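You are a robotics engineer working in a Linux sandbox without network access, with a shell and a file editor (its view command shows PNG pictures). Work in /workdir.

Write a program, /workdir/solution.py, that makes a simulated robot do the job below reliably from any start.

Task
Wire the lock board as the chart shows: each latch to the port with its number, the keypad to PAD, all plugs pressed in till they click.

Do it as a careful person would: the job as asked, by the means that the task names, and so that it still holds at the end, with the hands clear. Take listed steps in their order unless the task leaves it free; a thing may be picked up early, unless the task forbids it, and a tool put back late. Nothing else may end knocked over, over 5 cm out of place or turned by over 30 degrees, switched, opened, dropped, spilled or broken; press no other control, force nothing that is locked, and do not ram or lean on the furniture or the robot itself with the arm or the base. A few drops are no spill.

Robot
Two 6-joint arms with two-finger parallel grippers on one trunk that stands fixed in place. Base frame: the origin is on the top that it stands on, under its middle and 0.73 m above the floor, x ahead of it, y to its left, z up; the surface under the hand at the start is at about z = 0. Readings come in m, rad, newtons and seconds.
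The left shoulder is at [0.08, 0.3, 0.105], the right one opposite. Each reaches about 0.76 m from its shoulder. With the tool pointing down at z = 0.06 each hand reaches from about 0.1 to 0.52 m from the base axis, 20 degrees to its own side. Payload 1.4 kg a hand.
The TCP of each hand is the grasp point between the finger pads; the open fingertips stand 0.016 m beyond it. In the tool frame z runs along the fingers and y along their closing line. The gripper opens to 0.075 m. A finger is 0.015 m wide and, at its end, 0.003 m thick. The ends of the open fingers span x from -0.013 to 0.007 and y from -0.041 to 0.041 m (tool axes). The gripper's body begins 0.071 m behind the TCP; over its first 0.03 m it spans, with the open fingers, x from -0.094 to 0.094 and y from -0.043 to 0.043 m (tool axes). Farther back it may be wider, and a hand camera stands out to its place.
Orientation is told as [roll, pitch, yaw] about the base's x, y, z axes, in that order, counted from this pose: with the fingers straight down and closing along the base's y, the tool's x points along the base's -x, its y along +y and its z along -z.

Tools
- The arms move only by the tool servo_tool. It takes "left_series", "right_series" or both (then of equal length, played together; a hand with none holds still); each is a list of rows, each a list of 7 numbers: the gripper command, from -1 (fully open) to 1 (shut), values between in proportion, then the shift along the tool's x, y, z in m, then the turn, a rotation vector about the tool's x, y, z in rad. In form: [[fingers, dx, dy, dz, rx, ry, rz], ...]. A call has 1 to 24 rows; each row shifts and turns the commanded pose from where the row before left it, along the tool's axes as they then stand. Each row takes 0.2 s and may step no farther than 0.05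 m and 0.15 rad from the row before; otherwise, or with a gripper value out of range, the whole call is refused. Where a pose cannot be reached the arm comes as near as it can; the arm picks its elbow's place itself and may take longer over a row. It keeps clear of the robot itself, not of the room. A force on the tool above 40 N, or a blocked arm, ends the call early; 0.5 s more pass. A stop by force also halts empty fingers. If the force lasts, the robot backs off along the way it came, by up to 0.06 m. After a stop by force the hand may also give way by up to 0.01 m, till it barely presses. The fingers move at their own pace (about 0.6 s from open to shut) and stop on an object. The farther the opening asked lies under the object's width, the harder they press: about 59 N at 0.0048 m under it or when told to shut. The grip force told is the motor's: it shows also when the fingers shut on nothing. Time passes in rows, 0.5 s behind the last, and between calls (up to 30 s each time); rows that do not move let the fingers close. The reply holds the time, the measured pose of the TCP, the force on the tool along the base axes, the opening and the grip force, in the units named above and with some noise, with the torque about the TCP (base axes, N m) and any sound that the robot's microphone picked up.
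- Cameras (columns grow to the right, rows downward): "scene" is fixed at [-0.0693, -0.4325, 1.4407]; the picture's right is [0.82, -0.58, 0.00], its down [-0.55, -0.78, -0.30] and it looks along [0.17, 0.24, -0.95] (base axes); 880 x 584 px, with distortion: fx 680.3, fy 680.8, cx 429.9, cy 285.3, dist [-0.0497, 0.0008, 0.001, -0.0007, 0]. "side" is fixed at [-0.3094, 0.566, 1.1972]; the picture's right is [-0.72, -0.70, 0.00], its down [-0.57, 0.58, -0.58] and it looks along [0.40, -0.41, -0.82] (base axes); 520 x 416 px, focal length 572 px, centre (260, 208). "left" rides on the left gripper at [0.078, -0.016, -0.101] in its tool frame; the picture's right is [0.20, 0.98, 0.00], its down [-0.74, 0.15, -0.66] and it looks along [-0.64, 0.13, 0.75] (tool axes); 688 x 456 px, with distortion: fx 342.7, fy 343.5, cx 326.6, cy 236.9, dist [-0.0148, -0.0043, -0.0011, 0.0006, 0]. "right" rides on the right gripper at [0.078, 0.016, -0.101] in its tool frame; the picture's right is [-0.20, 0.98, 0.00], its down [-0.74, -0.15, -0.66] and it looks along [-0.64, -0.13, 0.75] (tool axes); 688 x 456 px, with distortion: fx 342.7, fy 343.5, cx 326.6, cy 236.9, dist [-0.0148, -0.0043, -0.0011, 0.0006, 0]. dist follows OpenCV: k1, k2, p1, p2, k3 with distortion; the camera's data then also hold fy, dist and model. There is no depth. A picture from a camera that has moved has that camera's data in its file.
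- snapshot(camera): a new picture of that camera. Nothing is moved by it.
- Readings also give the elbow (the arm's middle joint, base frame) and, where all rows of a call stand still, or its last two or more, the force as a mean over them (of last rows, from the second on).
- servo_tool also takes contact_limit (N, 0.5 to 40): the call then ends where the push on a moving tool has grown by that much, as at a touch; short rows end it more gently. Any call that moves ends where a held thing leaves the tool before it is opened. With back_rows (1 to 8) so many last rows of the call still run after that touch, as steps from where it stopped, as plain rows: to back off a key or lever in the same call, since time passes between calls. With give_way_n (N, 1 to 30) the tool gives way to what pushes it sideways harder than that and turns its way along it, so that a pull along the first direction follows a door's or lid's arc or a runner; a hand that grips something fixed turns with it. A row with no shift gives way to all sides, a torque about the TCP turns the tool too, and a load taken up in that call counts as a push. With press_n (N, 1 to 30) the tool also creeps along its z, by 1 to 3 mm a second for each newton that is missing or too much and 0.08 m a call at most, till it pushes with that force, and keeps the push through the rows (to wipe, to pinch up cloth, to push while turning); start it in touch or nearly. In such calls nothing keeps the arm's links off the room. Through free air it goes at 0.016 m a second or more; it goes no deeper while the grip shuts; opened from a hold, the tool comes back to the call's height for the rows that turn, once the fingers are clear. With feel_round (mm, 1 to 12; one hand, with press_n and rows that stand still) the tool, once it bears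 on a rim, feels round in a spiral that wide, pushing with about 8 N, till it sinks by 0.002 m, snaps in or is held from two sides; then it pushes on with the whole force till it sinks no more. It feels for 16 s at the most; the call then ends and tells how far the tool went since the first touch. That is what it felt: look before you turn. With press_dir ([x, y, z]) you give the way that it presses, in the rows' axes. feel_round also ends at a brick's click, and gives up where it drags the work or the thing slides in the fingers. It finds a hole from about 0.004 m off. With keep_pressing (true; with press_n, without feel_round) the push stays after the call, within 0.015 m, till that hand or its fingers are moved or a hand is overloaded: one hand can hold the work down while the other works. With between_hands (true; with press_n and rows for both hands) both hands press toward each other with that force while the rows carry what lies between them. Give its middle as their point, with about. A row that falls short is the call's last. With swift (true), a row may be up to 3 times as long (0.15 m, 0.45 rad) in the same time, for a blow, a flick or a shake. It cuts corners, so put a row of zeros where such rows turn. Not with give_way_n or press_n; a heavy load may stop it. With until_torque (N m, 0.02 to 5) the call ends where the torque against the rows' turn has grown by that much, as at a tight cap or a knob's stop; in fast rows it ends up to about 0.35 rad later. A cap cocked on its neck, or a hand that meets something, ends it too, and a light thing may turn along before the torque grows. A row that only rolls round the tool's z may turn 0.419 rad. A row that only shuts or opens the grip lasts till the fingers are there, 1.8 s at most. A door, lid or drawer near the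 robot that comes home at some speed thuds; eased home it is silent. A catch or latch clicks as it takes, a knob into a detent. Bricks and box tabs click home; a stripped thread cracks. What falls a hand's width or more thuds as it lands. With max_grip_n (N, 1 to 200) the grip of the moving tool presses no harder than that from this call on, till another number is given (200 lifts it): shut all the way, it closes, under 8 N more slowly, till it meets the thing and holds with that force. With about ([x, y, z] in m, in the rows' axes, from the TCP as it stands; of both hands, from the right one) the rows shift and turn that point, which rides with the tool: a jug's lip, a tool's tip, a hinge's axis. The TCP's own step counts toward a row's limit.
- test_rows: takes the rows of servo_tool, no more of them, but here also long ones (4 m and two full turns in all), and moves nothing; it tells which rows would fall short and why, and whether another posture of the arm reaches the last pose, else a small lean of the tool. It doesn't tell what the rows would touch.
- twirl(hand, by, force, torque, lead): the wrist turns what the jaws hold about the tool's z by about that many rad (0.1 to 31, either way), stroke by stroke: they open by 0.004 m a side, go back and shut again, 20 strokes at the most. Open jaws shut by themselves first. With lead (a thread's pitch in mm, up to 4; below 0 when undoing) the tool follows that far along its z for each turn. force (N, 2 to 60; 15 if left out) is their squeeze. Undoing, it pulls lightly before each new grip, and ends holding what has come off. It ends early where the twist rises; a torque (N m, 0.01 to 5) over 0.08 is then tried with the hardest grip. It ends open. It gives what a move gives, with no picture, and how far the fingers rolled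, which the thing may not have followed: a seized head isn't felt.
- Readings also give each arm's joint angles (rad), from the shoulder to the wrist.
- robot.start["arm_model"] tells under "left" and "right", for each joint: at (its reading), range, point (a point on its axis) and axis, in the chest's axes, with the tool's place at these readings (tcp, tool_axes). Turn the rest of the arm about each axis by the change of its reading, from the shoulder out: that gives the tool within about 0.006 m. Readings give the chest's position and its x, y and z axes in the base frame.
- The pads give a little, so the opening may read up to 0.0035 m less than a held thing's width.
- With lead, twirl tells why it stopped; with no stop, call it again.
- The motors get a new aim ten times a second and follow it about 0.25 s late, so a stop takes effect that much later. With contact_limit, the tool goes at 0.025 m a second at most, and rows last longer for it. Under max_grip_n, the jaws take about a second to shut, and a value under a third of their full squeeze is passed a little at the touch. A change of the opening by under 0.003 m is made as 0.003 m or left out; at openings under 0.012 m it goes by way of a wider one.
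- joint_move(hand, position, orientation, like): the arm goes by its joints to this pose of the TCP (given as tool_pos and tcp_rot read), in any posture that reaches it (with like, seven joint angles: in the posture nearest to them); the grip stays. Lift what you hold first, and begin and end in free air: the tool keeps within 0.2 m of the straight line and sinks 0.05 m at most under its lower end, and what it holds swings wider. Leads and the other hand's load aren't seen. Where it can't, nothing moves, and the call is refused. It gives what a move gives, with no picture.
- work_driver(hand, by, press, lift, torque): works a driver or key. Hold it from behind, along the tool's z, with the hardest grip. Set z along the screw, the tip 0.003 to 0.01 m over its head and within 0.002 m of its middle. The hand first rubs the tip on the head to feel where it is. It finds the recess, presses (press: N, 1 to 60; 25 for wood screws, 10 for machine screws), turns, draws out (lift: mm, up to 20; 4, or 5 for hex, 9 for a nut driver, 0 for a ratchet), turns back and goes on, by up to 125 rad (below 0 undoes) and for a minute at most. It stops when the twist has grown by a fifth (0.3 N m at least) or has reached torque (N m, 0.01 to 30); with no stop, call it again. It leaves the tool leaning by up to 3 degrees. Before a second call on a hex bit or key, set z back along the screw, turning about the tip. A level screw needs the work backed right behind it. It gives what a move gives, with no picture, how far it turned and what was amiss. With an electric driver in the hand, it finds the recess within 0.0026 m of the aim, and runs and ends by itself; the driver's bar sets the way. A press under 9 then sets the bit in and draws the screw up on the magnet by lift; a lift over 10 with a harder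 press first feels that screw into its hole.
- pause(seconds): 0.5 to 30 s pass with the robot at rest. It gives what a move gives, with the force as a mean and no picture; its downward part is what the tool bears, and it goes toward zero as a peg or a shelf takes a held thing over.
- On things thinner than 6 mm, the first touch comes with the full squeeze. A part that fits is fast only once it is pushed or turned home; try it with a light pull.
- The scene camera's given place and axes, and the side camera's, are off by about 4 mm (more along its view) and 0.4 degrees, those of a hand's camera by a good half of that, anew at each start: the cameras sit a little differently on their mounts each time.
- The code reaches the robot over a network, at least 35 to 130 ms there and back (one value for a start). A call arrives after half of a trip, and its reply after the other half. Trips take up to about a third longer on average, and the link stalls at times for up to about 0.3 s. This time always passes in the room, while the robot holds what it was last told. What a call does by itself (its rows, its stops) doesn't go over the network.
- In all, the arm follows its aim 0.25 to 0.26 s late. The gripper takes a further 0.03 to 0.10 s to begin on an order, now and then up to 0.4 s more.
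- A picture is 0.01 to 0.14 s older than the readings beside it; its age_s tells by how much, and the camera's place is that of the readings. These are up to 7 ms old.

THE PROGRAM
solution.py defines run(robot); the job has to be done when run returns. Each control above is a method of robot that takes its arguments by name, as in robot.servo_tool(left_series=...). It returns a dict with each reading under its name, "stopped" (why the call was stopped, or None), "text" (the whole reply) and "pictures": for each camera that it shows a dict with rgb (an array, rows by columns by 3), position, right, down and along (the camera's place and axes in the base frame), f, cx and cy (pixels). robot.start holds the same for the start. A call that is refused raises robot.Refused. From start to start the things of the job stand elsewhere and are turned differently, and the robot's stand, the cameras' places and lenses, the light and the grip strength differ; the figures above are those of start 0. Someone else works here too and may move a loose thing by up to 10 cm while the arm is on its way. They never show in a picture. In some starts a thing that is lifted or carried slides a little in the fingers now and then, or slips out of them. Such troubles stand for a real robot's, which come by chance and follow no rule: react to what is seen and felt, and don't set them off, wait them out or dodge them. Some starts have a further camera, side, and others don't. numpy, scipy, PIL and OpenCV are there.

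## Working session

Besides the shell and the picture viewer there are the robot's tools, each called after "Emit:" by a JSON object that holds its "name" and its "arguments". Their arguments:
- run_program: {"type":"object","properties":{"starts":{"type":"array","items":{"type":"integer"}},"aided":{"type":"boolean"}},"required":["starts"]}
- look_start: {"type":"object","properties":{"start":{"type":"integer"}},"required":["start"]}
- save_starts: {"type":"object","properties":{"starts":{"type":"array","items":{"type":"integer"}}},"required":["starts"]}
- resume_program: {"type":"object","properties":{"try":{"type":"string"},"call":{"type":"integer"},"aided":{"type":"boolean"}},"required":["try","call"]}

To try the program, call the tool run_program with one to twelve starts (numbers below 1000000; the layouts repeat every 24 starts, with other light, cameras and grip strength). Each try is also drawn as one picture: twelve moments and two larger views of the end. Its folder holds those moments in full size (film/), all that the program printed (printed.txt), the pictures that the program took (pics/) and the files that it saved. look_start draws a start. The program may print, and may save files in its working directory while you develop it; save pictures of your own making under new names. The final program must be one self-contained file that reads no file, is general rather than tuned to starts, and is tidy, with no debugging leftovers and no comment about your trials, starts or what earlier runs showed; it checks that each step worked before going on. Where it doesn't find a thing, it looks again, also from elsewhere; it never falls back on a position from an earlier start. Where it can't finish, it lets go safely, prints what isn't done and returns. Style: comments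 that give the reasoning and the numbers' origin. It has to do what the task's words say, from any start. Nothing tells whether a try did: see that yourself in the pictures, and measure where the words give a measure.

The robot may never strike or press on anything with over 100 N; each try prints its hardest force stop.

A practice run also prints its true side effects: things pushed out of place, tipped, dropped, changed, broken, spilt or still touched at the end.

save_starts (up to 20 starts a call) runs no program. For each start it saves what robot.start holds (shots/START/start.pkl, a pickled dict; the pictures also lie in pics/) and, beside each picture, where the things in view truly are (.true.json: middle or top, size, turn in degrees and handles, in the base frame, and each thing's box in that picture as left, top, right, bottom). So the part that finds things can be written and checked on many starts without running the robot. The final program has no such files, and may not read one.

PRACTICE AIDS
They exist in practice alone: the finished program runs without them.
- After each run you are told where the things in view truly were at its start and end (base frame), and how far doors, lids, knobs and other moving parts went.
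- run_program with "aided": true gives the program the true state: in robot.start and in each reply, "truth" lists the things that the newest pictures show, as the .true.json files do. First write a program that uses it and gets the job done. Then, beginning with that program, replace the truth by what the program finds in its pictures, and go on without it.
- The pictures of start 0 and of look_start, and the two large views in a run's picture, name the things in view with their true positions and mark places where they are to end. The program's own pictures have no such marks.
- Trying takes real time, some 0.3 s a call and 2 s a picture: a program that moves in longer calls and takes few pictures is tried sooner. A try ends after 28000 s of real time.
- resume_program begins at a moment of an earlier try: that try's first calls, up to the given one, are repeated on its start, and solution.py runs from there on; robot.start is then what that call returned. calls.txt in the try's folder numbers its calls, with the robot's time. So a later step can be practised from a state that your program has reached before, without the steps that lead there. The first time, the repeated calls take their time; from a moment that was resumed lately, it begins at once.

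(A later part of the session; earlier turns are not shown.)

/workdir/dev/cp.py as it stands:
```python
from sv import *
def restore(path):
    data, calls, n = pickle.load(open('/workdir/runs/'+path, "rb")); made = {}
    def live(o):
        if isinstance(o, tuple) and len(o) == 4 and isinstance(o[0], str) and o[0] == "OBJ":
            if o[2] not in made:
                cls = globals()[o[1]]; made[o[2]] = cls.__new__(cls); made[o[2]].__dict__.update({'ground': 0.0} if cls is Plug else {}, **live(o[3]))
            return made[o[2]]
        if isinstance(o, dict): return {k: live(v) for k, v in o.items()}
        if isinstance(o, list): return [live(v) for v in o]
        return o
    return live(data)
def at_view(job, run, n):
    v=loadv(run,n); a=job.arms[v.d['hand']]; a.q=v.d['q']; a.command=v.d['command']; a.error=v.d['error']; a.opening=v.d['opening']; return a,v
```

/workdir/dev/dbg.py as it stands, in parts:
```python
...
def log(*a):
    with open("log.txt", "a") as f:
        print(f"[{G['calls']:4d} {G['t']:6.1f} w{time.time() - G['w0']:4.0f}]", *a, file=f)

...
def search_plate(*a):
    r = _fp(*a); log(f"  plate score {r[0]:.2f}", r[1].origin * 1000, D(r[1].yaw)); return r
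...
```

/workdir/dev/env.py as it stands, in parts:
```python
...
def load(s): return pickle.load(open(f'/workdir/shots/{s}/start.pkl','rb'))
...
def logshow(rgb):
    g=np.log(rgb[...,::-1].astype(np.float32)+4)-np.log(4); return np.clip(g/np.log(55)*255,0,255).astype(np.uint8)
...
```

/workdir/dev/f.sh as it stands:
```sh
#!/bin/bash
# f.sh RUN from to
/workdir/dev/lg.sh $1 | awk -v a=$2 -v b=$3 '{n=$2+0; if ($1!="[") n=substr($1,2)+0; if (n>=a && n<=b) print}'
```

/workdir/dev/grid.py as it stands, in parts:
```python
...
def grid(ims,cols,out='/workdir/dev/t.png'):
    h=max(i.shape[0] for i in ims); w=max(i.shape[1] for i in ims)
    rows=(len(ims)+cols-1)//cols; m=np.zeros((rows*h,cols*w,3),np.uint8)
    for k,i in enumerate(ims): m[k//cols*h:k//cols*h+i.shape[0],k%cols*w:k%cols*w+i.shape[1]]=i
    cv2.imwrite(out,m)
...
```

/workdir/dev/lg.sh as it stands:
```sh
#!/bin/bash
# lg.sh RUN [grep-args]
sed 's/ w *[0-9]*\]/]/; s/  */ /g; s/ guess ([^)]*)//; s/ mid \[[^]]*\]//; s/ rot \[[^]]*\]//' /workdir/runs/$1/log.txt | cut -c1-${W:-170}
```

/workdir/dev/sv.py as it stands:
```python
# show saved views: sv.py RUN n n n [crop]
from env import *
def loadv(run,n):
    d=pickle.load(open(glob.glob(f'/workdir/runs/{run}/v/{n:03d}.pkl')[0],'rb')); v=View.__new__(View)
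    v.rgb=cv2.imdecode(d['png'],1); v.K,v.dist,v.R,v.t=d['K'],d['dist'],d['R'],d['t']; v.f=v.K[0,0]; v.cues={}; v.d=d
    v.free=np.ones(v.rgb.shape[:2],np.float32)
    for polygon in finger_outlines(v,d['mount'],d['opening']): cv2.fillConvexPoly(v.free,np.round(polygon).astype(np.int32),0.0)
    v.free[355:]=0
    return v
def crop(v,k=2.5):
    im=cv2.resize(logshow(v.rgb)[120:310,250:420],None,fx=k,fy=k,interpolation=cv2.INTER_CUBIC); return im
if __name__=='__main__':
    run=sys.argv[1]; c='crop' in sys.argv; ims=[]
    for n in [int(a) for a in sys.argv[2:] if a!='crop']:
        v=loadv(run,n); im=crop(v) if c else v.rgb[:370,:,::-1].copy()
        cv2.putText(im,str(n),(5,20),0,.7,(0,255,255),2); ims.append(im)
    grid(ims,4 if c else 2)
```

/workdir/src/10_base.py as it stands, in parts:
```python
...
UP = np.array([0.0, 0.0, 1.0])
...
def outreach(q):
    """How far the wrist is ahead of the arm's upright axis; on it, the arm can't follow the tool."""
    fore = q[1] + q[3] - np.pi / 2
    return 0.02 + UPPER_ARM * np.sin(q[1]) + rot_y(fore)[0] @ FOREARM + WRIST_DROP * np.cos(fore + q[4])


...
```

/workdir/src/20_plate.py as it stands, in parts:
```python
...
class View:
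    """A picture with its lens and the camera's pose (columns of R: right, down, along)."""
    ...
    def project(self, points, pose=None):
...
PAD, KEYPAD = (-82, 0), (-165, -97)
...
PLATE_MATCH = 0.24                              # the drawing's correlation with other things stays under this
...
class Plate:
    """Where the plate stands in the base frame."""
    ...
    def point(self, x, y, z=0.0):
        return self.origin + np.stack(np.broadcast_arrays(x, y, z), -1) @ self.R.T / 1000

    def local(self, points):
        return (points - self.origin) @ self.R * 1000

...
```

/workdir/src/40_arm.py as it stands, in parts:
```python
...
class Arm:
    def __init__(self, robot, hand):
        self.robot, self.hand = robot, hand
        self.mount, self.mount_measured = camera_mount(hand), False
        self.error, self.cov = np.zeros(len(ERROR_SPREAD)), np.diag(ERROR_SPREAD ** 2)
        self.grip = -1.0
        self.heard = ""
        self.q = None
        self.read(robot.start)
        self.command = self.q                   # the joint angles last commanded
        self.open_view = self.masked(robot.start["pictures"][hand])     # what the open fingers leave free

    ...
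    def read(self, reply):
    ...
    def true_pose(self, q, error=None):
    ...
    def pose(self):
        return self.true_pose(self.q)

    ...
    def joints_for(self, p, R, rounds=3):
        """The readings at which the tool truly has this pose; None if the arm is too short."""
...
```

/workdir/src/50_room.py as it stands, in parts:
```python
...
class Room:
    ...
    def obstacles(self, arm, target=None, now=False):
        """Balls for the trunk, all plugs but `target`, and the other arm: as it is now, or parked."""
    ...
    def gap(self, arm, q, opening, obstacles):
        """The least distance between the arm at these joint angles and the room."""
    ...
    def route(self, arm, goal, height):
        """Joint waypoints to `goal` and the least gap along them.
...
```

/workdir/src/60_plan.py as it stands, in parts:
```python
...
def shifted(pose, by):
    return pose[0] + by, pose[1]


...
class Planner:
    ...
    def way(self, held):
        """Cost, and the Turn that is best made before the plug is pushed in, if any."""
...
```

```bash
cd /workdir; W=160 dev/f.sh 039_start49 12 24; echo; W=160 dev/f.sh 039_start49 718 742 | grep -v "hang\|best of"; echo; W=160 dev/f.sh 039_start54 218 229
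```

```text
[ 13 26.8] v5 right [-268.8 -393.8 68.2] f176 t15 r-2 marks 0 d[0. 0. 0.] 
[ 13 26.8] track b[-287.2 -389.9 8.7] hd177 tl90 y0.0 q0.89 
[ 13 26.8] grasp 6.3 [-282.2 -390.1 16.1] f177 t15 r-1 (x2.9 y0.0 z8.5 a75) 0.032
[ 15 28.3] v6 right [-276.9 -389.7 34.1] f177 t15 r-1 marks 0 d[0. 0. 0.] 
[ 15 28.3] track b[-287.2 -387.9 8.7] hd177 tl91 y0.0 q0.88 
[ 16 29.6] settled off [ 0.3 -0.7 0.6]
[ 20 37.4] v7 right [-284.2 -385.8 66.8] f177 t15 r-0 marks 0 d[0. 0. 0.] 
[ 20 37.4] held (x8.1 y0.3 z6.7 a79) q0.85 span 15.2 tip [-318.7 -383.8 64.1] 
[ 20 37.4] best of 1: 10.8 b[-222.2 -235.7 7. ] hd-112 tl90 y0.0 q1.00 left [-219.5 -230.9 16.4] f-126 t15 r-4
[ 20 37.4] best of 1: 12.4 b[-241.3 -281.9 7. ] hd-112 tl90 y0.0 q1.00 left [-238.1 -277.6 16.5] f-140 t13 r-7
[ 20 37.4] cp source [-286.9 -392.4 8.8]
[ 20 37.4] TURN (x8.1 y0.3 z6.7 a79) -> 25 at [-112. -132. 18.] way [ 0. -1. 0.] tilts [-26.5 -20. ]
[ 21 41.7] !! servo_tool heard None stopped stopped in row 6 (right hand): the force on the tool passed its limit at 40 N (the readings are from after the stop)
[ 22 42.4] RECOVER <run_path>.Setback: the right arm was stopped: stopped in row 6 (right hand): the force on the tool passed its limit at 40 N (the readings ar

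[ 718 1009.0] === CONNECT red latch 4 port 4
[ 720 1010.4] v176 left [-13.7 -94.8 154.6] f150 t-15 r-0 marks 10 d[0.4 0.2 0.3] 
[ 720 1010.4] plugs (0.4s) r[ 7.1 -308.8 8.3] hd78 tl90 y0.0 q0.96; r[ 52.9 -318.8 8.9] hd78 tl90 y0.0 q0.95; r[ 26.7 -88.8 11.4] hd-36 tl76 y0.0 q0.74; r[ 106.
[ 722 1015.5] v177 left [ -19.5 -134.2 202.3] f30 t29 r-1 marks 23 d[-0.9 -0.2 -1.5] 
[ 722 1015.5] plugs (0.2s) r[ 54.5 -320.7 8.3] hd77 tl90 y0.0 q0.94; r[ 27.1 -88.7 9.1] hd-37 tl89 y0.0 q0.67
[ 722 1015.5] trace [ 27.1 -88.7 9.1] 0.70; [ 7.1 -308.8 8.3] 101.84; [ 54.5 -320.7 8.3] 111.35; last [ 23.3 -60.1 24.7] zmax 146
[ 722 1015.5] END r[ 27.1 -88.7 9.1] hd-37 tl89 y0.0 q0.67
[ 722 1015.5] LAYOUT port 4 latch 4
[ 722 1015.5] LAYING [-140. -50. 2.]
[ 725 1035.7] v178 left [ 27.9 -40. 97.6] f-151 t-16 r-0 marks 13 d[-0.1 -0.2 0.2] 
[ 725 1035.7] track r[ 42. -28. 31.] hd0 tl0 y0.0 q1.00 
[ 725 1035.7] grasp 1.6 [ 38.8 -29.8 39.9] f-150 t-15 r0 (x-1.3 y0.0 z9.5 a15) 0.032
[ 727 1037.5] v179 left [ 36.6 -32.6 58.7] f-150 t-15 r-1 marks 10 d[ 0.4 -0.1 0.3] 
[ 727 1037.5] track r[ 42. -28. 31.] hd0 tl0 y0.0 q1.00 
[ 728 1038.9] settled off [-0.2 1.3 1.6]
[ 733 1044.8] !! servo_tool heard pop stopped None
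[ 733 1044.8] bear [ 0. 0. 10.] aim [ 42. -28. 21.] got [ 54.3 -30. 50.6] F [0.3 0.3 0. ]
[ 735 1045.6] v180 left [ 44.5 -29.4 84.8] f-150 t-18 r-2 marks 15 d[-0.1 0.6 -0.2] 
[ 735 1045.6] held (x-1.4 y0.3 z14.9 a33 n) q0.61 span 14.3 tip [ 44.9 -30.4 49.8] 
[ 735 1045.6] cp source [ 42. -28. 31.]
[ 739 1057.0] INSERT port 4 (x-1.4 y0.3 z14.9 a33 n) facing 225
[ 740 1057.8] !! servo_tool heard None stopped stopped in row 2 (left hand): the force on the tool passed its limit at 40 N (the readings are from after the sto
[ 741 1058.5] RECOVER <run_path>.Setback: the left arm was stopped: stopped in row 2 (left hand): the force on the tool passed its limit at 40 N (the readings a

[ 218 340.5] === CONNECT blue PAD keypad
[ 220 342.4] v62 left [-177.7 -45.3 155.2] f30 t30 r-1 marks 13 d[ 0. 0.3 -0.2] 
[ 220 342.4] plugs (0.1s) b[-128.4 103.4 10.3] hd56 tl90 y0.0 q0.68
[ 222 344.0] v63 left [-153. -28.6 159.7] f29 t14 r-1 marks 12 d[-1.3 -0.6 -0.4] 
[ 222 344.0] plugs (0.0s) 
[ 222 344.0] trace [-128.4 103.4 10.3] 0.32; last [-146.7 83.9 -2.4] zmax 91
[ 222 344.0] END b[-128.4 103.4 10.3] hd56 tl90 y0.0 q0.68
[ 222 344.0] best of 1: 10.0 b[-128.4 103.4 10.3] hd56 tl90 y0.0 q0.68 left [-132.7 97.5 18. ] f56 t35 r2
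[ 224 348.6] v64 left [-151.3 71.8 61.4] f56 t35 r2 marks 15 d[ 0.2 -0.4 -0.4] 
[ 224 348.6] track b[-128.3 104. 10.2] hd56 tl91 y0.1 q0.93 
[ 224 348.6] grasp 8.7 [-132.7 98.2 17.9] f56 t36 r3 (x1.5 y0.0 z10.5 a55) 0.032
[ 226 350.6] v65 left [-142.7 90.8 32.1] f56 t35 r2 marks 10 d[-0.2 -0. -0.2] 
[ 226 350.6] track b[-128.2 103.9 10.4] hd55 tl90 y0.1 q0.92 
[ 227 352.4] !! servo_tool heard None stopped stopped in row 3 (left hand): the force on the tool passed its limit at 40 N (the readings are from after the stop
[ 228 353.2] RECOVER <run_path>.Setback: the left arm was stopped: stopped in row 3 (left hand): the force on the tool passed its limit at 40 N (the readings ar
```

```bash
cd /workdir/dev; cat > q.py <<'EOF'
from cp import *
np.set_printoptions(precision=2)
job=restore('039_start49/cp0020.pkl'); planner,socket,held,height,*_=job.pending; a=planner.arm; pl=job.room.plate
planner.obstacles=job.room.obstacles(a)
_,turn=planner.way(held)
goal=a.joints_for(*shifted(turn.pose(turn.held, turn.held, 0.004), 0.022 * UP))
js,g=job.room.route(a,goal,height); ob=job.room.obstacles(a,now=True)
print(a.q, a.pose[0])
for q in js[:10]: print(q, a.true_pose(q)[0], round(1000*job.room.gap(a,q,a.opening,ob)), round(outreach(q),3))
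j2=restore('039_start49/'+sorted(glob.glob('/workdir/runs/039_start49/cp*'))[2].split('/')[-1]); f=j2.room.failed[-1]; print('stopped at',f[0], a.joints_for(*f))
job=restore('039_start49/cp0747.pkl'); f=job.room.failed[-1]; print('stopped at',job.room.plate.local(f[0]), job.arms['left'].joints_for(*f), f[1])
EOF
python3 q.py; python3 sv.py 039_start49 6 7 180 181
```

```text
[ 0.81 -0.08  0.    2.21  1.22  1.39  0.91] [ 0.12 -0.14  0.07]
[ 0.81 -0.16  0.    2.18  1.21  1.39  0.88] [ 0.13 -0.13  0.08] 68 0.217
[ 0.82 -0.22  0.    2.15  1.21  1.39  0.84] [ 0.13 -0.12  0.1 ] 74 0.213
[ 0.82 -0.25  0.    2.12  1.2   1.39  0.81] [ 0.14 -0.12  0.11] 73 0.212
[ 0.83 -0.3   0.    2.09  1.19  1.39  0.78] [ 0.14 -0.11  0.13] 72 0.205
[ 0.84 -0.33  0.    2.07  1.19  1.38  0.75] [ 0.15 -0.11  0.14] 71 0.202
[ 0.85 -0.36  0.    2.01  1.17  1.38  0.68] [ 0.15 -0.1   0.16] 71 0.199
[ 0.86 -0.25  0.    1.92  1.15  1.38  0.58] [ 0.17 -0.08  0.16] 73 0.227
[ 0.88 -0.16  0.    1.84  1.13  1.38  0.48] [ 0.18 -0.06  0.17] 75 0.251
[ 0.9  -0.05  0.    1.75  1.11  1.38  0.38] [ 0.2  -0.04  0.16] 77 0.281
[0.92 0.01 0.   1.67 1.09 1.37 0.28] [ 0.21 -0.02  0.17] 78 0.3
stopped at [ 0.14 -0.11  0.11] [ 0.82 -0.25  0.    2.12  1.2   1.38  0.81]
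stopped at [-105.27  -21.73  206.12] [ 0.37 -0.75  0.    2.22  0.89  1.49 -1.72] [[ 0.51  0.54  0.67]
 [ 0.85 -0.41 -0.32]
 [ 0.1   0.73 -0.67]]
```

View /workdir/dev/t.png

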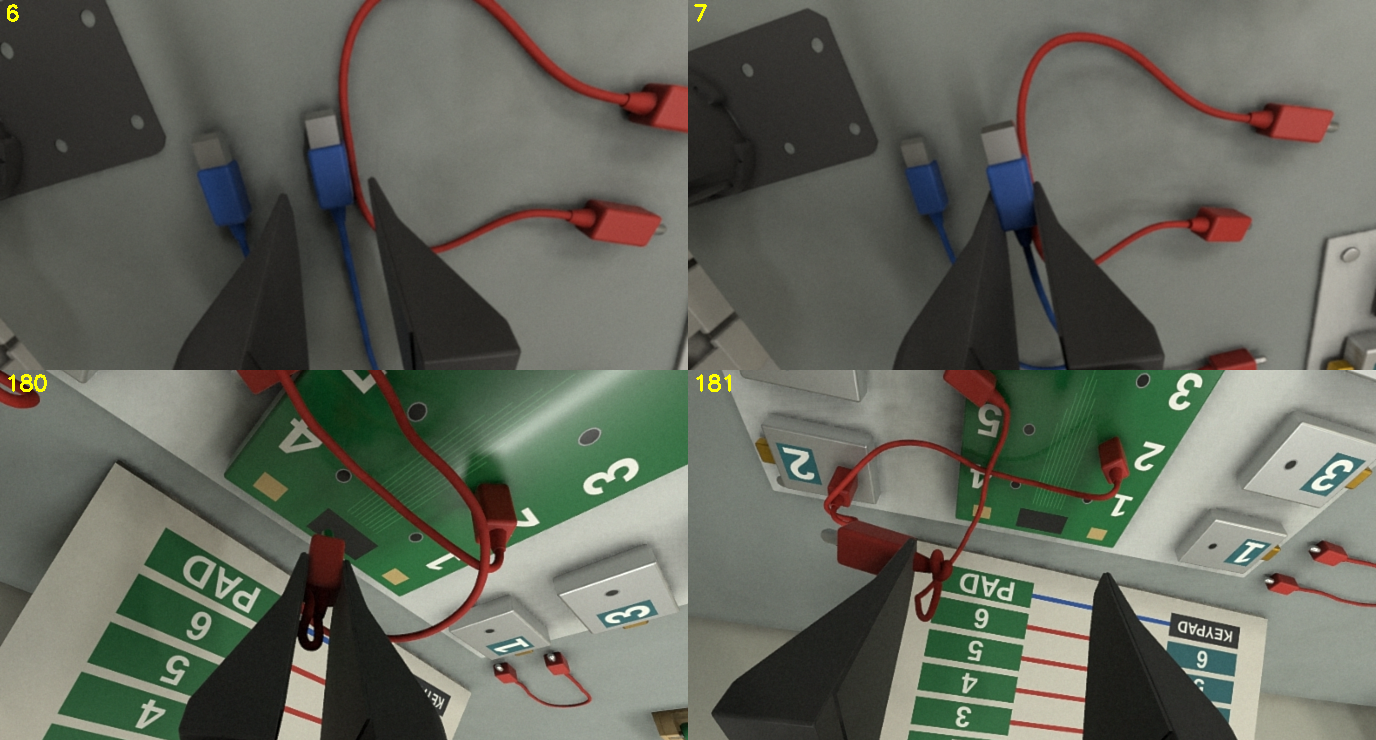

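```bash
cd /workdir; for a in "60 118 160" "66 75 125" "54 108 152" "52 58 90"; do set -- $a; echo "## $1"; W=135 dev/f.sh 039_start$1 $2 $3 | grep "INSERT\|GAUGED\|TIP\|bear\|RECOVER\|snap" | sed 's/v[0-9]* \(left\|right\).*marks/m/; s/d\[.*\] TIP/TIP/' | cut -c1-110 | head -22; done
```

```text
## 60
[ 119 213.8] m 19 TIP [-58.4 -0.9 21.2]
[ 119 213.8] GAUGED (x-2.4 y0.4 z18.3 a32 n) tip [-55.8 -0.6 18. ]
[ 121 217.1] m 18 TIP [-89.4 4.5 15.2]
[ 123 220.3] m 17 TIP [-78.8 -6.2 15.1]
[ 125 223.6] m 17 TIP [-80.4 3.3 18. ]
[ 127 226.7] m 16 TIP [-83.2 -4.7 15.1]
[ 128 229.1] bear [ -0. -0. -18.] aim [-82. 0. 9.] got [-85. -2.6 10.8] F [-3.1 0.3 25.1]
[ 129 231.0] bear [ -0. -0. -26.] aim [-82. 0. 9.] got [-85.1 -2.2 10.6] F [-8. 1.9 33.1]
[ 134 237.0] m 16 TIP [-90. 0.3 21.4]
[ 134 237.0] GAUGED (x-2.6 y0.4 z18.6 a32 n) tip [-87.4 0.8 18. ]
[ 136 240.4] m 18 TIP [-85. -5.6 15. ]
[ 138 243.7] m 17 TIP [-77.6 2.4 17.6]
[ 140 247.0] m 16 TIP [-85.2 -2.6 14.7]
[ 141 249.2] bear [ -0. -0. -18.] aim [-82. 0. 9.] got [-87.5 -1.6 10.2] F [-4.1 0.5 27.1]
[ 142 251.1] bear [ -0. -0. -26.] aim [-82. 0. 9.] got [-87.4 -0.4 9.9] F [-7.8 0.8 34.5]
[ 147 257.1] m 18 TIP [-59.6 1. 21.4]
[ 147 257.1] GAUGED (x-2.4 y0.4 z18.1 a32 n) tip [-56.6 1.5 18. ]
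[ 149 260.5] m 16 TIP [-88. -3.8 15.3]
[ 151 263.7] m 15 TIP [-82.9 0.4 15.1]
[ 152 266.1] bear [ -0. -0. -18.] aim [-82. 0. 9.] got [-85.8 1.2 10.6] F [-2.9 -0.1 25.8]
[ 153 267.9] bear [ -0. -0. -26.] aim [-82. 0. 9.] got [-85.2 2.7 10.3] F [-4. 1.3 34.1]
[ 155 271.0] RECOVER <run_path>.Setback: the plug does not click into PAD
## 66
[ 77 121.5] m 21 TIP [-69. -0.5 18.4]
[ 77 121.5] GAUGED (x-8.2 y-0.1 z27.5 a30 n) tip [-68.6 -0.6 18. ]
[ 79 124.8] m 21 TIP [-82.3 -0.2 14.3]
[ 80 126.9] bear [ -0. -0. -18.] aim [-82. 0. 9.] got [-84.1 -0.9 8. ] F [-1.6 -2.3 17.6]
[ 81 128.7] bear [ -0. -0. -26.] aim [-82. 0. 9.] got [-86.1 -4.8 0.6] F [-3.2 -2.7 22.2]
[ 86 134.6] m 22 TIP [-97.3 -0.6 18.2]
[ 86 134.6] GAUGED (x-8.0 y-0.1 z27.3 a31 n) tip [-98.3 -0.8 18. ]
[ 88 137.9] m 19 TIP [-81.4 -0.8 17.4]
[ 90 141.0] m 20 TIP [-80.6 0. 17.5]
[ 92 144.1] m 21 TIP [-83.2 -0.2 15.3]
[ 93 146.3] bear [ -0. -0. -18.] aim [-82. 0. 9.] got [-84.3 -2. 7.4] F [-1.6 2.6 20.9]
[ 94 148.1] bear [ -0. -0. -26.] aim [-82. 0. 9.] got [-85.9 -3.3 5.2] F [-2.5 0.1 22.9]
[ 99 154.3] m 21 TIP [-69.5 -0.6 18.4]
[ 99 154.3] GAUGED (x-8.1 y-0.1 z27.4 a29 n) tip [-69.4 -0.6 18. ]
[ 101 157.6] m 20 TIP [-81.8 -0. 14.7]
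[ 102 159.7] bear [ -0. -0. -18.] aim [-82. 0. 9.] got [-83.5 -0.8 6.9] F [-0.5 0.6 19.2]
[ 103 161.5] bear [ -0. -0. -26.] aim [-82. 0. 9.] got [-85.6 -4.4 3.2] F [-1.4 -0.7 22.4]
[ 105 164.5] RECOVER <run_path>.Setback: the plug does not click into PAD
## 54
[ 112 189.8] bear [ 0. -3.8 0. ] aim [-80. 67.8 10.4] got [-80.8 68.7 9.5] F [-1.4 3.3 -1.7]
[ 117 194.8] bear [ 0. -4.1 0. ] aim [-80. 61.8 9.7] got [-80.8 59. 8.8] F [ 3.1 0.8 -1.9]
[ 120 197.5] INSERT PAD (x-9.8 y-0.1 z17.7 a34 n) facing 180
[ 124 204.7] m 19 TIP [-68.4 -1.9 18.7]
[ 124 204.7] GAUGED (x-9.9 y-0.1 z19.0 a29 n) tip [-67.8 -1.9 18. ]
[ 126 207.9] m 18 TIP [-81. -1.5 16.9]
[ 127 210.1] bear [ -0. -0. -18.] aim [-82. 0. 9.] got [-83.8 -0.4 11.5] F [-4. 0.2 26.5]
[ 128 211.8] bear [ -0. -0. -26.] aim [-82. 0. 9.] got [-82.9 0.6 10.5] F [-6.5 0.1 29.8]
[ 133 217.6] m 19 TIP [-96. -1.2 18.8]
[ 133 217.6] GAUGED (x-10.1 y0.1 z19.4 a34 n) tip [-95.6 -1.1 18. ]
[ 135 220.8] m 20 TIP [-82.1 -0.6 17.2]
[ 137 223.9] m 19 TIP [-78.7 0.1 14.3]
[ 138 226.1] bear [ -0. -0. -18.] aim [-82. 0. 9.] got [-81.1 0.8 7.3] F [ 0.9 0.6 13.7]
[ 139 228.1] bear [ -0. -0. -26.] aim [-82. 0. 9.] got [-84.8 2.6 3.4] F [-5.5 0.6 22.6]
[ 144 234.2] m 20 TIP [-68.2 -1.3 18.6]
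[ 144 234.2] GAUGED (x-10.1 y-0.0 z19.2 a33 n) tip [-67.9 -1.2 18. ]
[ 146 237.4] m 20 TIP [-81.7 -0.7 17.2]
[ 148 240.6] m 19 TIP [-80.8 -0.4 17.1]
[ 149 242.9] bear [ -0. -0. -18.] aim [-82. 0. 9.] got [-84.3 0.8 11.2] F [-5.8 -0.5 27.8]
[ 150 244.7] bear [ -0. -0. -26.] aim [-82. 0. 9.] got [-82.3 1.3 10.1] F [-5.3 0.8 31.1]
[ 152 247.5] RECOVER <run_path>.Setback: the plug does not click into PAD
## 52
[ 58 98.7] INSERT PAD (x-4.1 y-0.3 z15.8 a28) facing 90
[ 62 107.5] m 21 TIP [-67.9 -1. 18.7]
[ 62 107.5] GAUGED (x-3.9 y-0.3 z16.4 a21) tip [-68. -2.6 18. ]
[ 64 110.8] m 20 TIP [-82.2 0.3 17.6]
[ 66 114.0] m 20 TIP [-82. -3.2 15. ]
[ 67 116.2] bear [ -0. -0. -18.] aim [-82. 0. 9.] got [-82.6 -1.3 10.3] F [-1.6 0.5 19.7]
[ 68 118.0] bear [ -0. -0. -26.] aim [-82. 0. 9.] got [-85.4 -2.2 8.5] F [ 1.7 1.2 24.8]
[ 73 123.9] m 18 TIP [-97.4 -2.1 18.8]
[ 73 123.9] GAUGED (x-3.9 y-0.2 z16.2 a22) tip [-97.3 -2.3 18. ]
[ 75 127.2] m 22 TIP [-81.8 -2.1 15.1]
[ 76 129.4] bear [ -0. -0. -18.] aim [-82. 0. 9.] got [-82.6 -0.9 10. ] F [-0.2 0.2 19.3]
[ 77 131.2] bear [ -0. -0. -26.] aim [-82. 0. 9.] got [-85. -1.1 7.8] F [ 1.7 0.9 23.7]
[ 82 136.9] m 21 TIP [-68.6 -2.6 19.2]
[ 82 136.9] GAUGED (x-4.1 y-0.2 z16.5 a21) tip [-68.4 -3.7 18. ]
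[ 84 140.2] m 21 TIP [-82.6 1. 17.8]
[ 86 143.4] m 21 TIP [-82.1 -3.2 15.6]
[ 87 145.6] bear [ -0. -0. -18.] aim [-82. 0. 9.] got [-82.8 -2. 10.3] F [-1.1 -0.3 18.8]
[ 88 147.4] bear [ -0. -0. -26.] aim [-82. 0. 9.] got [-85.3 -0.2 8. ] F [ 0.5 -0.1 21.8]
[ 90 149.8] RECOVER <run_path>.Setback: the plug does not click into PAD
```

```bash
cd /workdir/dev; cat > ins.py <<'EOF'
import re,glob,sys
for f in sorted(sum([glob.glob('/workdir/runs/'+a+'*/log.txt') for a in sys.argv[2:]],[])):
    out=[]
    for b in re.split(r'(?m)^(?=.*INSERT)',open(f).read())[1:]:
        b=re.split('=== CONNECT|RECOVER',b)[0]
        m=re.search(r'INSERT (latch \d|port \d|PAD|keypad) \(x(\S+) y\S+ z(\S+) a(-?\d+)( n)?\) facing (\d+)',b)
        if not m or not re.search(sys.argv[1],m[1]): continue
        arm=re.search(r'v\d+ (\w)',b)
        pushes=len(re.findall(r'bear \[ -0. +-0. -18',b)); hard=len(re.findall(r'bear \[ -0. +-0. -26',b))
        out.append(f"{m[1]} {arm[1] if arm else '?'} f{m[6]} a{m[4]} z{float(m[3]):.0f} L{b.count(' land ')} P{pushes}/{hard} {'ok' if 'snap' in b else 'NO'}")
    print(f[14:-8],' | '.join(out))
EOF
python3 ins.py "PAD|keypad" 034 035 036 038 039
```

```text
034_start16 keypad r f270 a21 z13 L2 P1/0 ok | PAD r f180 a26 z14 L3 P1/0 ok
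034_start3 keypad r f270 a30 z11 L2 P1/0 ok | keypad r f270 a26 z9 L2 P1/0 ok | PAD l f180 a22 z12 L2 P1/0 ok
035_start11 keypad r f270 a11 z14 L2 P1/0 ok | keypad l f90 a34 z9 L6 P1/1 NO | keypad r f180 a10 z11 L2 P1/0 ok | PAD r f180 a30 z12 L4 P2/1 ok | keypad r f180 a1 z7 L2 P1/0 ok | keypad r f270 a13 z22 L14 P2/2 NO
035_start5 keypad r f270 a21 z14 L2 P1/0 ok | keypad r f270 a26 z6 L2 P1/0 ok | PAD l f270 a-3 z12 L2 P1/0 ok
036_start24 keypad r f270 a9 z13 L2 P1/0 ok | PAD r f180 a40 z18 L12 P1/0 ok
036_start42 
038_start34 keypad r f270 a28 z15 L2 P1/0 ok | PAD r f270 a30 z10 L2 P1/0 ok
038_start36 keypad r f270 a34 z15 L2 P1/0 ok | keypad r f270 a17 z8 L4 P2/1 ok | PAD l f90 a27 z10 L2 P1/0 ok
038_start38 keypad r f270 a34 z13 L2 P1/0 ok | keypad l f180 a12 z6 L3 P1/0 ok | PAD l f90 a25 z15 L2 P1/0 ok
038_start42 PAD r f270 a29 z20 L6 P3/3 NO | PAD r f270 a28 z10 L6 P3/3 NO | PAD l f90 a38 z20 L29 P1/1 NO | keypad l f180 a33 z15 L3 P1/0 ok | PAD l f180 a45 z22 L8 P2/1 ok
039_start49 keypad r f270 a29 z9 L2 P1/0 ok | PAD l f180 a43 z18 L4 P1/0 ok
039_start50 keypad r f270 a35 z14 L3 P1/0 ok | PAD l f180 a25 z16 L3 P1/0 ok
039_start51 PAD l f90 a28 z9 L9 P3/3 NO | PAD l f180 a32 z14 L11 P3/2 NO | keypad r f180 a37 z18 L2 P1/0 ok | keypad l f180 a14 z6 L3 P1/0 ok | PAD l f90 a37 z15 L2 P1/0 ok
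039_start52 PAD l f90 a28 z16 L8 P3/3 NO | PAD l f180 a44 z16 L9 P3/1 NO | PAD l f270 a18 z16 L2 P1/0 ok | keypad l f180 a39 z18 L3 P1/0 ok
039_start54 keypad r f270 a43 z17 L2 P1/0 ok | keypad l f180 a13 z8 L3 P1/0 ok | PAD l f180 a34 z18 L8 P3/3 NO | PAD l f270 a-0 z13 L2 P1/0 ok
039_start55 keypad r f270 a30 z15 L2 P1/0 ok | keypad l f180 a15 z7 L3 P1/0 ok | keypad l f90 a17 z9 L2 P1/0 ok | PAD l f180 a30 z17 L3 P1/1 ok
039_start56 keypad r f270 a29 z14 L2 P1/0 ok | keypad l f180 a13 z7 L2 P1/0 ok | PAD l f180 a44 z15 L4 P1/0 ok
039_start59 keypad r f270 a30 z14 L2 P1/0 ok | PAD r f270 a-0 z12 L2 P1/0 ok
039_start60 keypad r f270 a31 z14 L5 P1/0 ok | keypad r f270 a15 z7 L3 P1/0 ok | PAD l f180 a34 z14 L12 P3/3 NO | PAD l f90 a30 z16 L6 P3/3 ok
039_start64 keypad r f270 a25 z12 L2 P1/0 ok | PAD r f180 a33 z15 L2 P1/1 ok
039_start66 keypad r f270 a35 z16 L3 P1/0 ok | PAD r f180 a28 z26 L8 P3/3 NO | keypad r f270 a15 z9 L2 P1/0 ok | PAD r f270 a41 z17 L2 P1/0 ok
039_start68 keypad r f270 a25 z14 L2 P1/0 ok | PAD r f270 a21 z23 L3 P1/0 ok
```

```bash
cd /workdir/dev; for a in "52 66" "52 75" "54 126" "54 148" "60 127" "60 151" "51 205" "52 221"; do set -- $a; grep -h "^\[ *$2 .* v[0-9]" ../runs/039_start$1/log.txt | cut -c20-140; done; W=150 ./f.sh 039_start51 197 232 | grep "TIP\|bear\|held" | cut -c1-120 | head -14
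```

```text
   v15 left [-81.6   6.3  54. ] f90 t-21 r-0 marks 20 d[ 0.1 -0.2  0. ] TIP [-82.   -3.2  15. ]
   v18 left [-81.6   8.   53.5] f90 t-23 r0 marks 22 d[ 0.  -0.3  0.4] TIP [-81.8  -2.1  15.1]
   v37 left [-98.9  -1.4  53.6] f-180 t-29 r0 marks 18 d[0.3 0.5 0.1] TIP [-81.   -1.5  16.9]
   v45 left [-99.6  -0.5  52.8] f180 t-33 r0 marks 19 d[-0.2  0.1  0. ] TIP [-80.8  -0.4  17.1]
   v41 left [-94.5  -4.2  54.5] f180 t-31 r-1 marks 16 d[-0.6 -1.1 -0.1] TIP [-83.2  -4.7  15.1]
   v50 left [-94.4  -0.1  54.1] f-180 t-32 r0 marks 15 d[-0.1 -0.2 -0.2] TIP [-82.9   0.4  15.1]
[ 200 287.3] held (x-12.9 y-0.2 z8.6 a26) q0.69 span 14.9 tip [-70.5 -4.3 49.4] 
[ 202 290.6] v41 left [-69. 10.2 46. ] f89 t-26 r-0 marks 28 d[ 0.4 -1.9 1. ] TIP [-69.5 -5.3 18.9]
[ 202 290.6] held (x-13.3 y-0.1 z9.2 a27) q0.93 span 14.9 tip [-69.4 -5.4 18.5] 
[ 204 293.8] v42 left [-84.3 14.5 47.1] f90 t-27 r-0 marks 27 d[ 0.1 -0.5 0.1] TIP [-84.4 -2.2 19.4]
[ 206 296.9] v43 left [-77.9 18.9 45.7] f90 t-27 r0 marks 26 d[0. 0.6 0.1] TIP [-78. 2.3 18. ]
[ 208 300.0] v44 left [-78.9 15.7 45.7] f90 t-27 r1 marks 27 d[ 0.2 -0.5 0.3] TIP [-78.4 -0.8 18. ]
[ 210 303.2] v45 left [-82.4 14.7 42.4] f90 t-27 r0 marks 25 d[ 0.1 -0.6 -0.1] TIP [-82.3 -2. 14.8]
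[ 211 305.3] bear [ -0. -0. -18.] aim [-82. 0. 9.] got [-83.4 -2.4 7.2] F [ 0.3 1.9 19.7]
[ 212 307.1] bear [ -0. -0. -26.] aim [-82. 0. 9.] got [-87.1 -2.3 3.9] F [ 2.1 1.5 20.8]
[ 215 309.6] held (x-13.7 y-0.0 z9.5 a29) q0.73 span 14.9 tip [-80.9 -2.6 8.1] 
[ 217 312.8] v47 left [-82.9 15.1 35.2] f89 t-28 r3 marks 23 d[-0.4 -0.9 1.2] TIP [-81.8 -0.8 8.2]
[ 217 312.8] held (x-13.6 y0.0 z9.4 a28) q0.70 span 14.9 tip [-81.8 -1. 8.2] 
[ 219 316.1] v48 left [-82.1 14.8 36.5] f89 t-27 r1 marks 24 d[0.3 0.3 0.1] TIP [-82.6 4.5 15.4]
[ 220 318.2] bear [ -0. -0. -18.] aim [-82. 0. 9.] got [-83.8 3.1 9.7] F [-1.1 5.7 21.9]
```

```bash
cd /workdir/dev; cat > q.py <<'EOF'
from sv import *
ims=[]
for run,n in (('52',15),('52',18),('54',37),('54',45),('60',41),('60',50),('51',45),('51',47)):
    v=loadv('039_start'+run,n); pl=Plate(*v.d['plate'])
    u=v.project(pl.point(-82,0,8)[None])[0].astype(int)
    im=cv2.resize(logshow(v.rgb)[u[1]-50:u[1]+50,u[0]-50:u[0]+50],None,fx=4,fy=4,interpolation=cv2.INTER_CUBIC)
    cv2.putText(im,f'{run} {n}',(5,20),0,.7,(0,255,255),2); ims.append(im)
grid(ims,4)
EOF
python3 q.py
```

```text
Traceback (most recent call last):
  File "/workdir/dev/q.py", line 4, in <module>
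    v=loadv('039_start'+run,n); pl=Plate(*v.d['plate'])
                                   ~~~~~^^^^^^^^^^^^^^^
TypeError: Plate.__init__() missing 1 required positional argument: 'yaw'
```

View /workdir/dev/t.png

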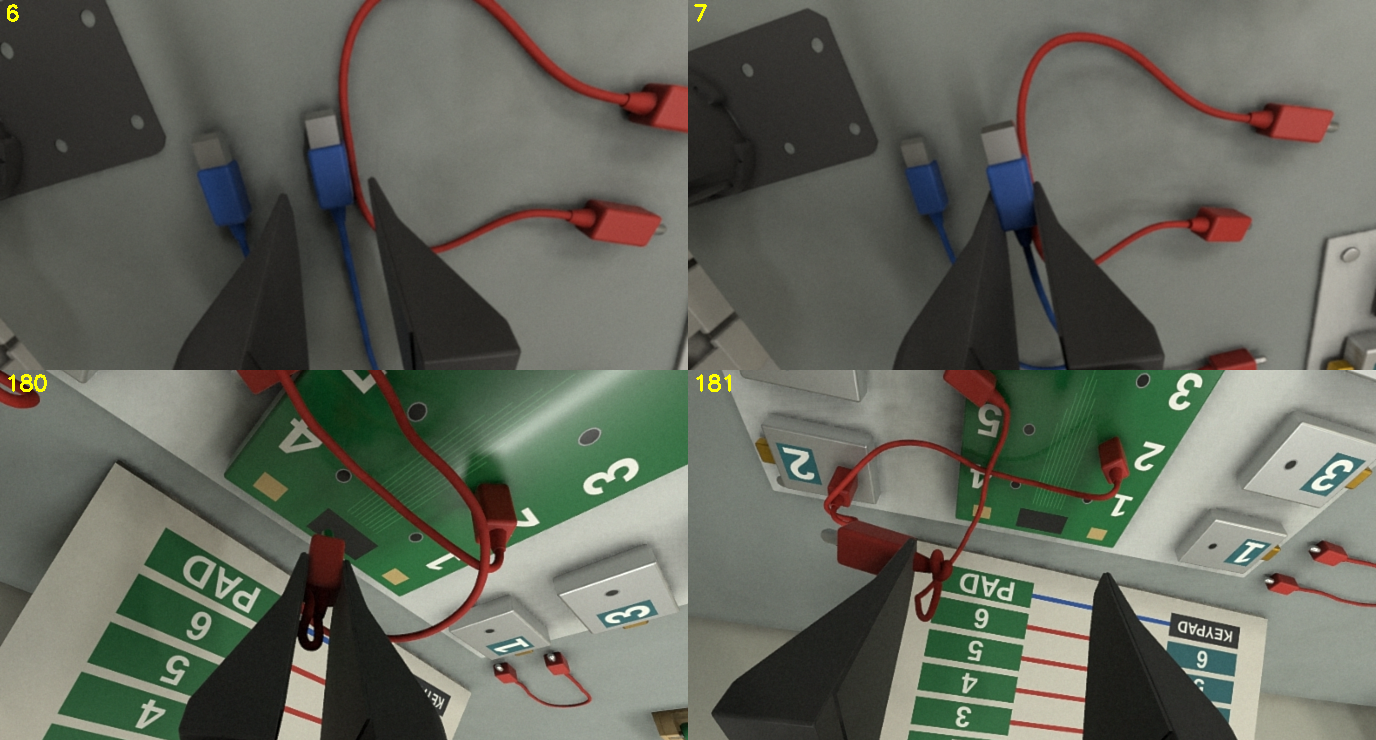

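```bash
cd /workdir/dev; sed -i "s/Plate(\*v.d\['plate'\])/Plate(*v.d['plate'][0][:2],v.d['plate'][1])/" q.py; python3 q.py
```

```text
(no output)
```

View /workdir/dev/t.png

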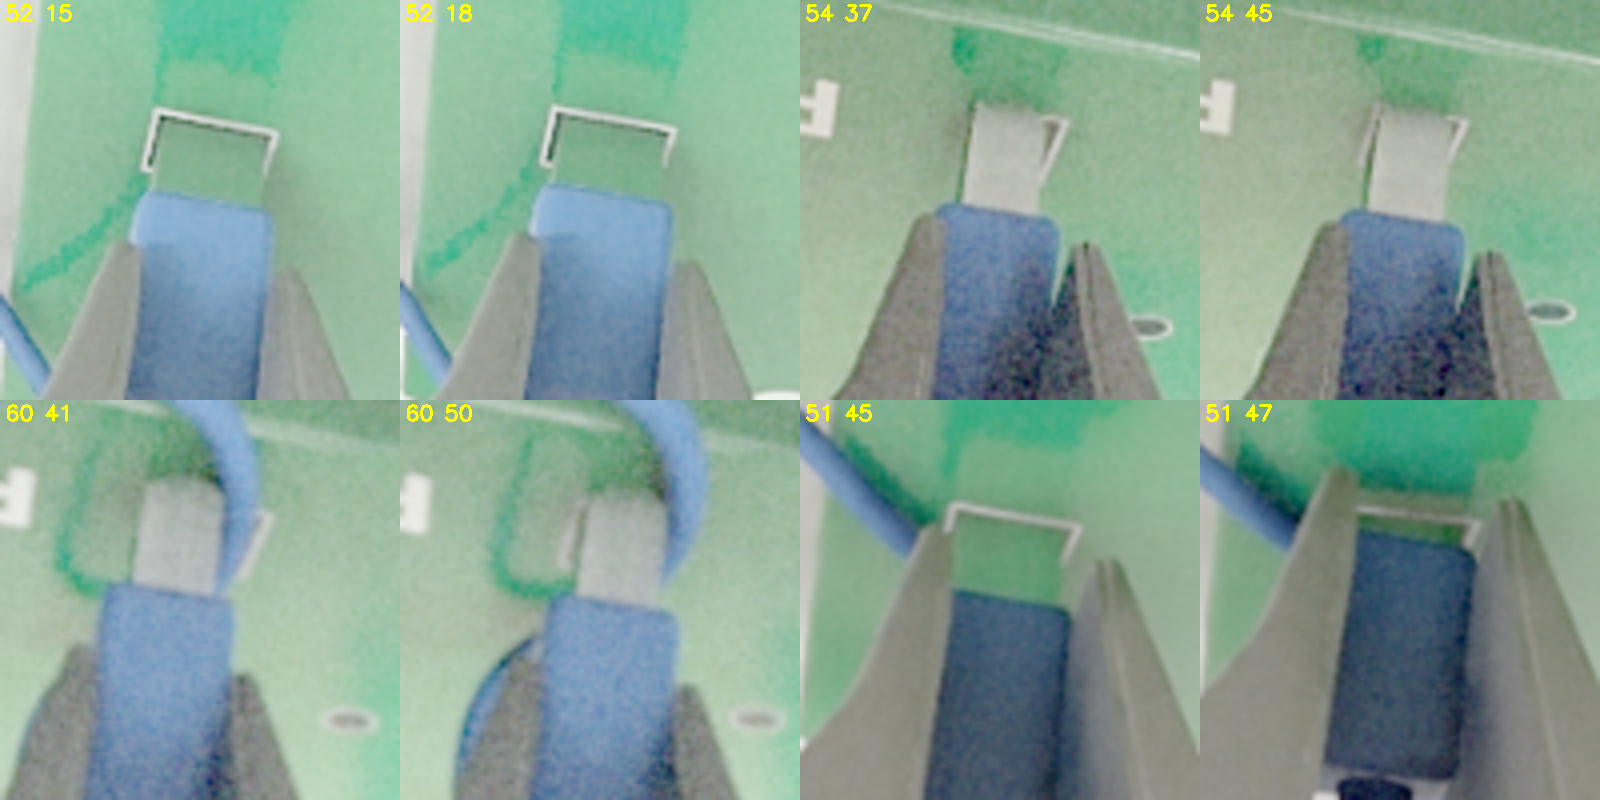

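```bash
cd /workdir/dev; python3 ins.py "latch|port" 039 | tr '|' '\n' | grep -o "P[0-9]/[0-9] \(ok\|NO\)" | sort | uniq -c; python3 ins.py "latch|port" 039 | tr '|' '\n' | grep -o " L[0-9]* " | sort | uniq -c | tr '\n' ' '; echo; python3 ins.py "latch|port" 039 | tr '|' '\n' | grep NO; for a in "54 810 835" "54 1034 1054" "54 1066 1090" "68 540 552"; do set -- $a; echo "## $1"; W=150 ./f.sh 039_start$1 $2 $3 | grep "TURN\|INSERT\|held\|RECOVER\|pop\|route\|source" | cut -c1-140 | tail -5; done
```

```text
      4 P0/0 NO
      5 P0/0 ok
    150 P1/0 ok
      1 P1/1 ok
      4 P2/1 ok
      1 P2/2 NO
      1 P2/2 ok
      1 P3/3 NO
      1 P3/3 ok
      4  L0        2  L12        1  L14        1  L19      131  L2        1  L20       12  L3       10  L4        2  L5        2  L6        1  L7        1  L9  
 port 4 ? f225 a33 z15 L0 P0/0 NO 
 port 5 l f270 a-13 z10 L6 P3/3 NO 
 port 5 l f270 a-14 z13 L14 P2/2 NO 
 latch 5 ? f225 a24 z14 L0 P0/0 NO 
 port 5 ? f195 a35 z13 L0 P0/0 NO 
 port 5 ? f255 a21 z12 L0 P0/0 NO 
## 54
[ 822 1296.5] held (x-1.6 y-0.1 z13.5 a43) q0.91 span 15.1 tip [-84.1 205.4 25.6] 
[ 828 1302.3] held (x-4.3 y-0.2 z14.0 a24) q0.87 span 15.1 tip [-85.4 204.6 24. ] 
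[ 829 1304.1] INSERT latch 5 (x-4.3 y-0.2 z14.0 a24) facing 225
[ 830 1306.4] RECOVER <run_path>.Setback: something holds the left hand back
[ 832 1309.9] !! servo_tool heard pop stopped None
## 54
[1042 1678.4] held (x1.9 y-0.1 z10.1 a72) q0.90 span 15.1 tip [-118.7 203.9 28.2] 
[1046 1682.6] held (x-0.1 y-0.0 z11.9 a57) q0.91 span 15.1 tip [-119.6 204.1 26. ] 
[1050 1686.8] held (x-3.4 y-0.2 z13.3 a35) q0.90 span 15.1 tip [-115.5 203.9 23. ] 
[1051 1688.5] INSERT port 5 (x-3.4 y-0.2 z13.3 a35) facing 195
[1052 1691.8] RECOVER <run_path>.Setback: something holds the left hand back
## 54
[1073 1725.5] TURN (x1.6 y-0.1 z7.8 a84) -> 15 at [-80.5 202. 18. ] way [ 0. -1. 0.] tilts [-32.5 -10. ]
[1075 1729.3] held (x1.6 y-0.1 z7.8 a85) q0.74 span 14.9 tip [-82.7 204.7 31.1] 
[1079 1733.3] held (x-0.2 y-0.1 z9.9 a66) q0.91 span 15.1 tip [-83.5 203.9 22.6] 
[1083 1737.5] held (x-2.2 y-0.1 z11.4 a53) q0.63 span 15.1 tip [-82.2 205.9 23.4] 
[1087 1741.6] held (x-5.4 y-0.1 z12.0 a32) q0.91 span 15.1 tip [-83.4 206. 24. ] 
## 68
[ 550 805.1] held (x3.8 y-0.0 z13.2 a83) q0.85 span 15.0 tip [ -24.6 -120.8 55.1] 
[ 550 805.1] cp source [ -2.1 -105.1 9.3]
[ 550 805.1] TURN (x3.8 y-0.0 z13.2 a83) -> 25 at [-25. 70. 18.] way [ 0. -1. 0.] tilts [-31.2 -20. ]
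[ 551 808.5] RECOVER <run_path>.Setback: something holds the right hand back
```

```bash
cd /workdir/dev; cat > q.py <<'EOF'
from cp import *
ims=[]
for s in (0,1,7,10,11,12,16,19,22):
    st=load(s); vs=View(st['pictures']['scene']); m=search_plate(vs)
    if m[0]<PLATE_MATCH and 'side' in st['pictures']: m=max(m,search_plate(View(st['pictures']['side'])),key=first)
    pl=m[1]; v=vs; im=v.rgb[:,:,::-1].copy()
    def line(a,b,c):
        P=np.linspace(pl.point(*a),pl.point(*b),30); ok=((P-v.t)@v.R[:,2]>0.1); u=v.project(P[ok]); u=u[np.abs(u-400).max(1)<800]
        if len(u)>1: cv2.polylines(im,[u.astype(np.int32)],False,c,2)
    line((375,-620,-18),(-450,-620,-18),(0,0,255)); line((375,-620,-18),(375,600,-18),(0,0,255)); line((-450,-620,-18),(-450,600,-18),(0,0,255)); line((375,470,-18),(-450,470,-18),(0,255,0))
    line((385,-960,-750),(385,-960,600),(255,0,0))
    cv2.putText(im,f'{s} {pl.origin[:2].round(2)}',(5,40),0,1.2,(0,255,255),3)
    ims.append(cv2.resize(im,(528,350)))
grid(ims,3)
EOF
python3 q.py
```

```text
(no output)
```

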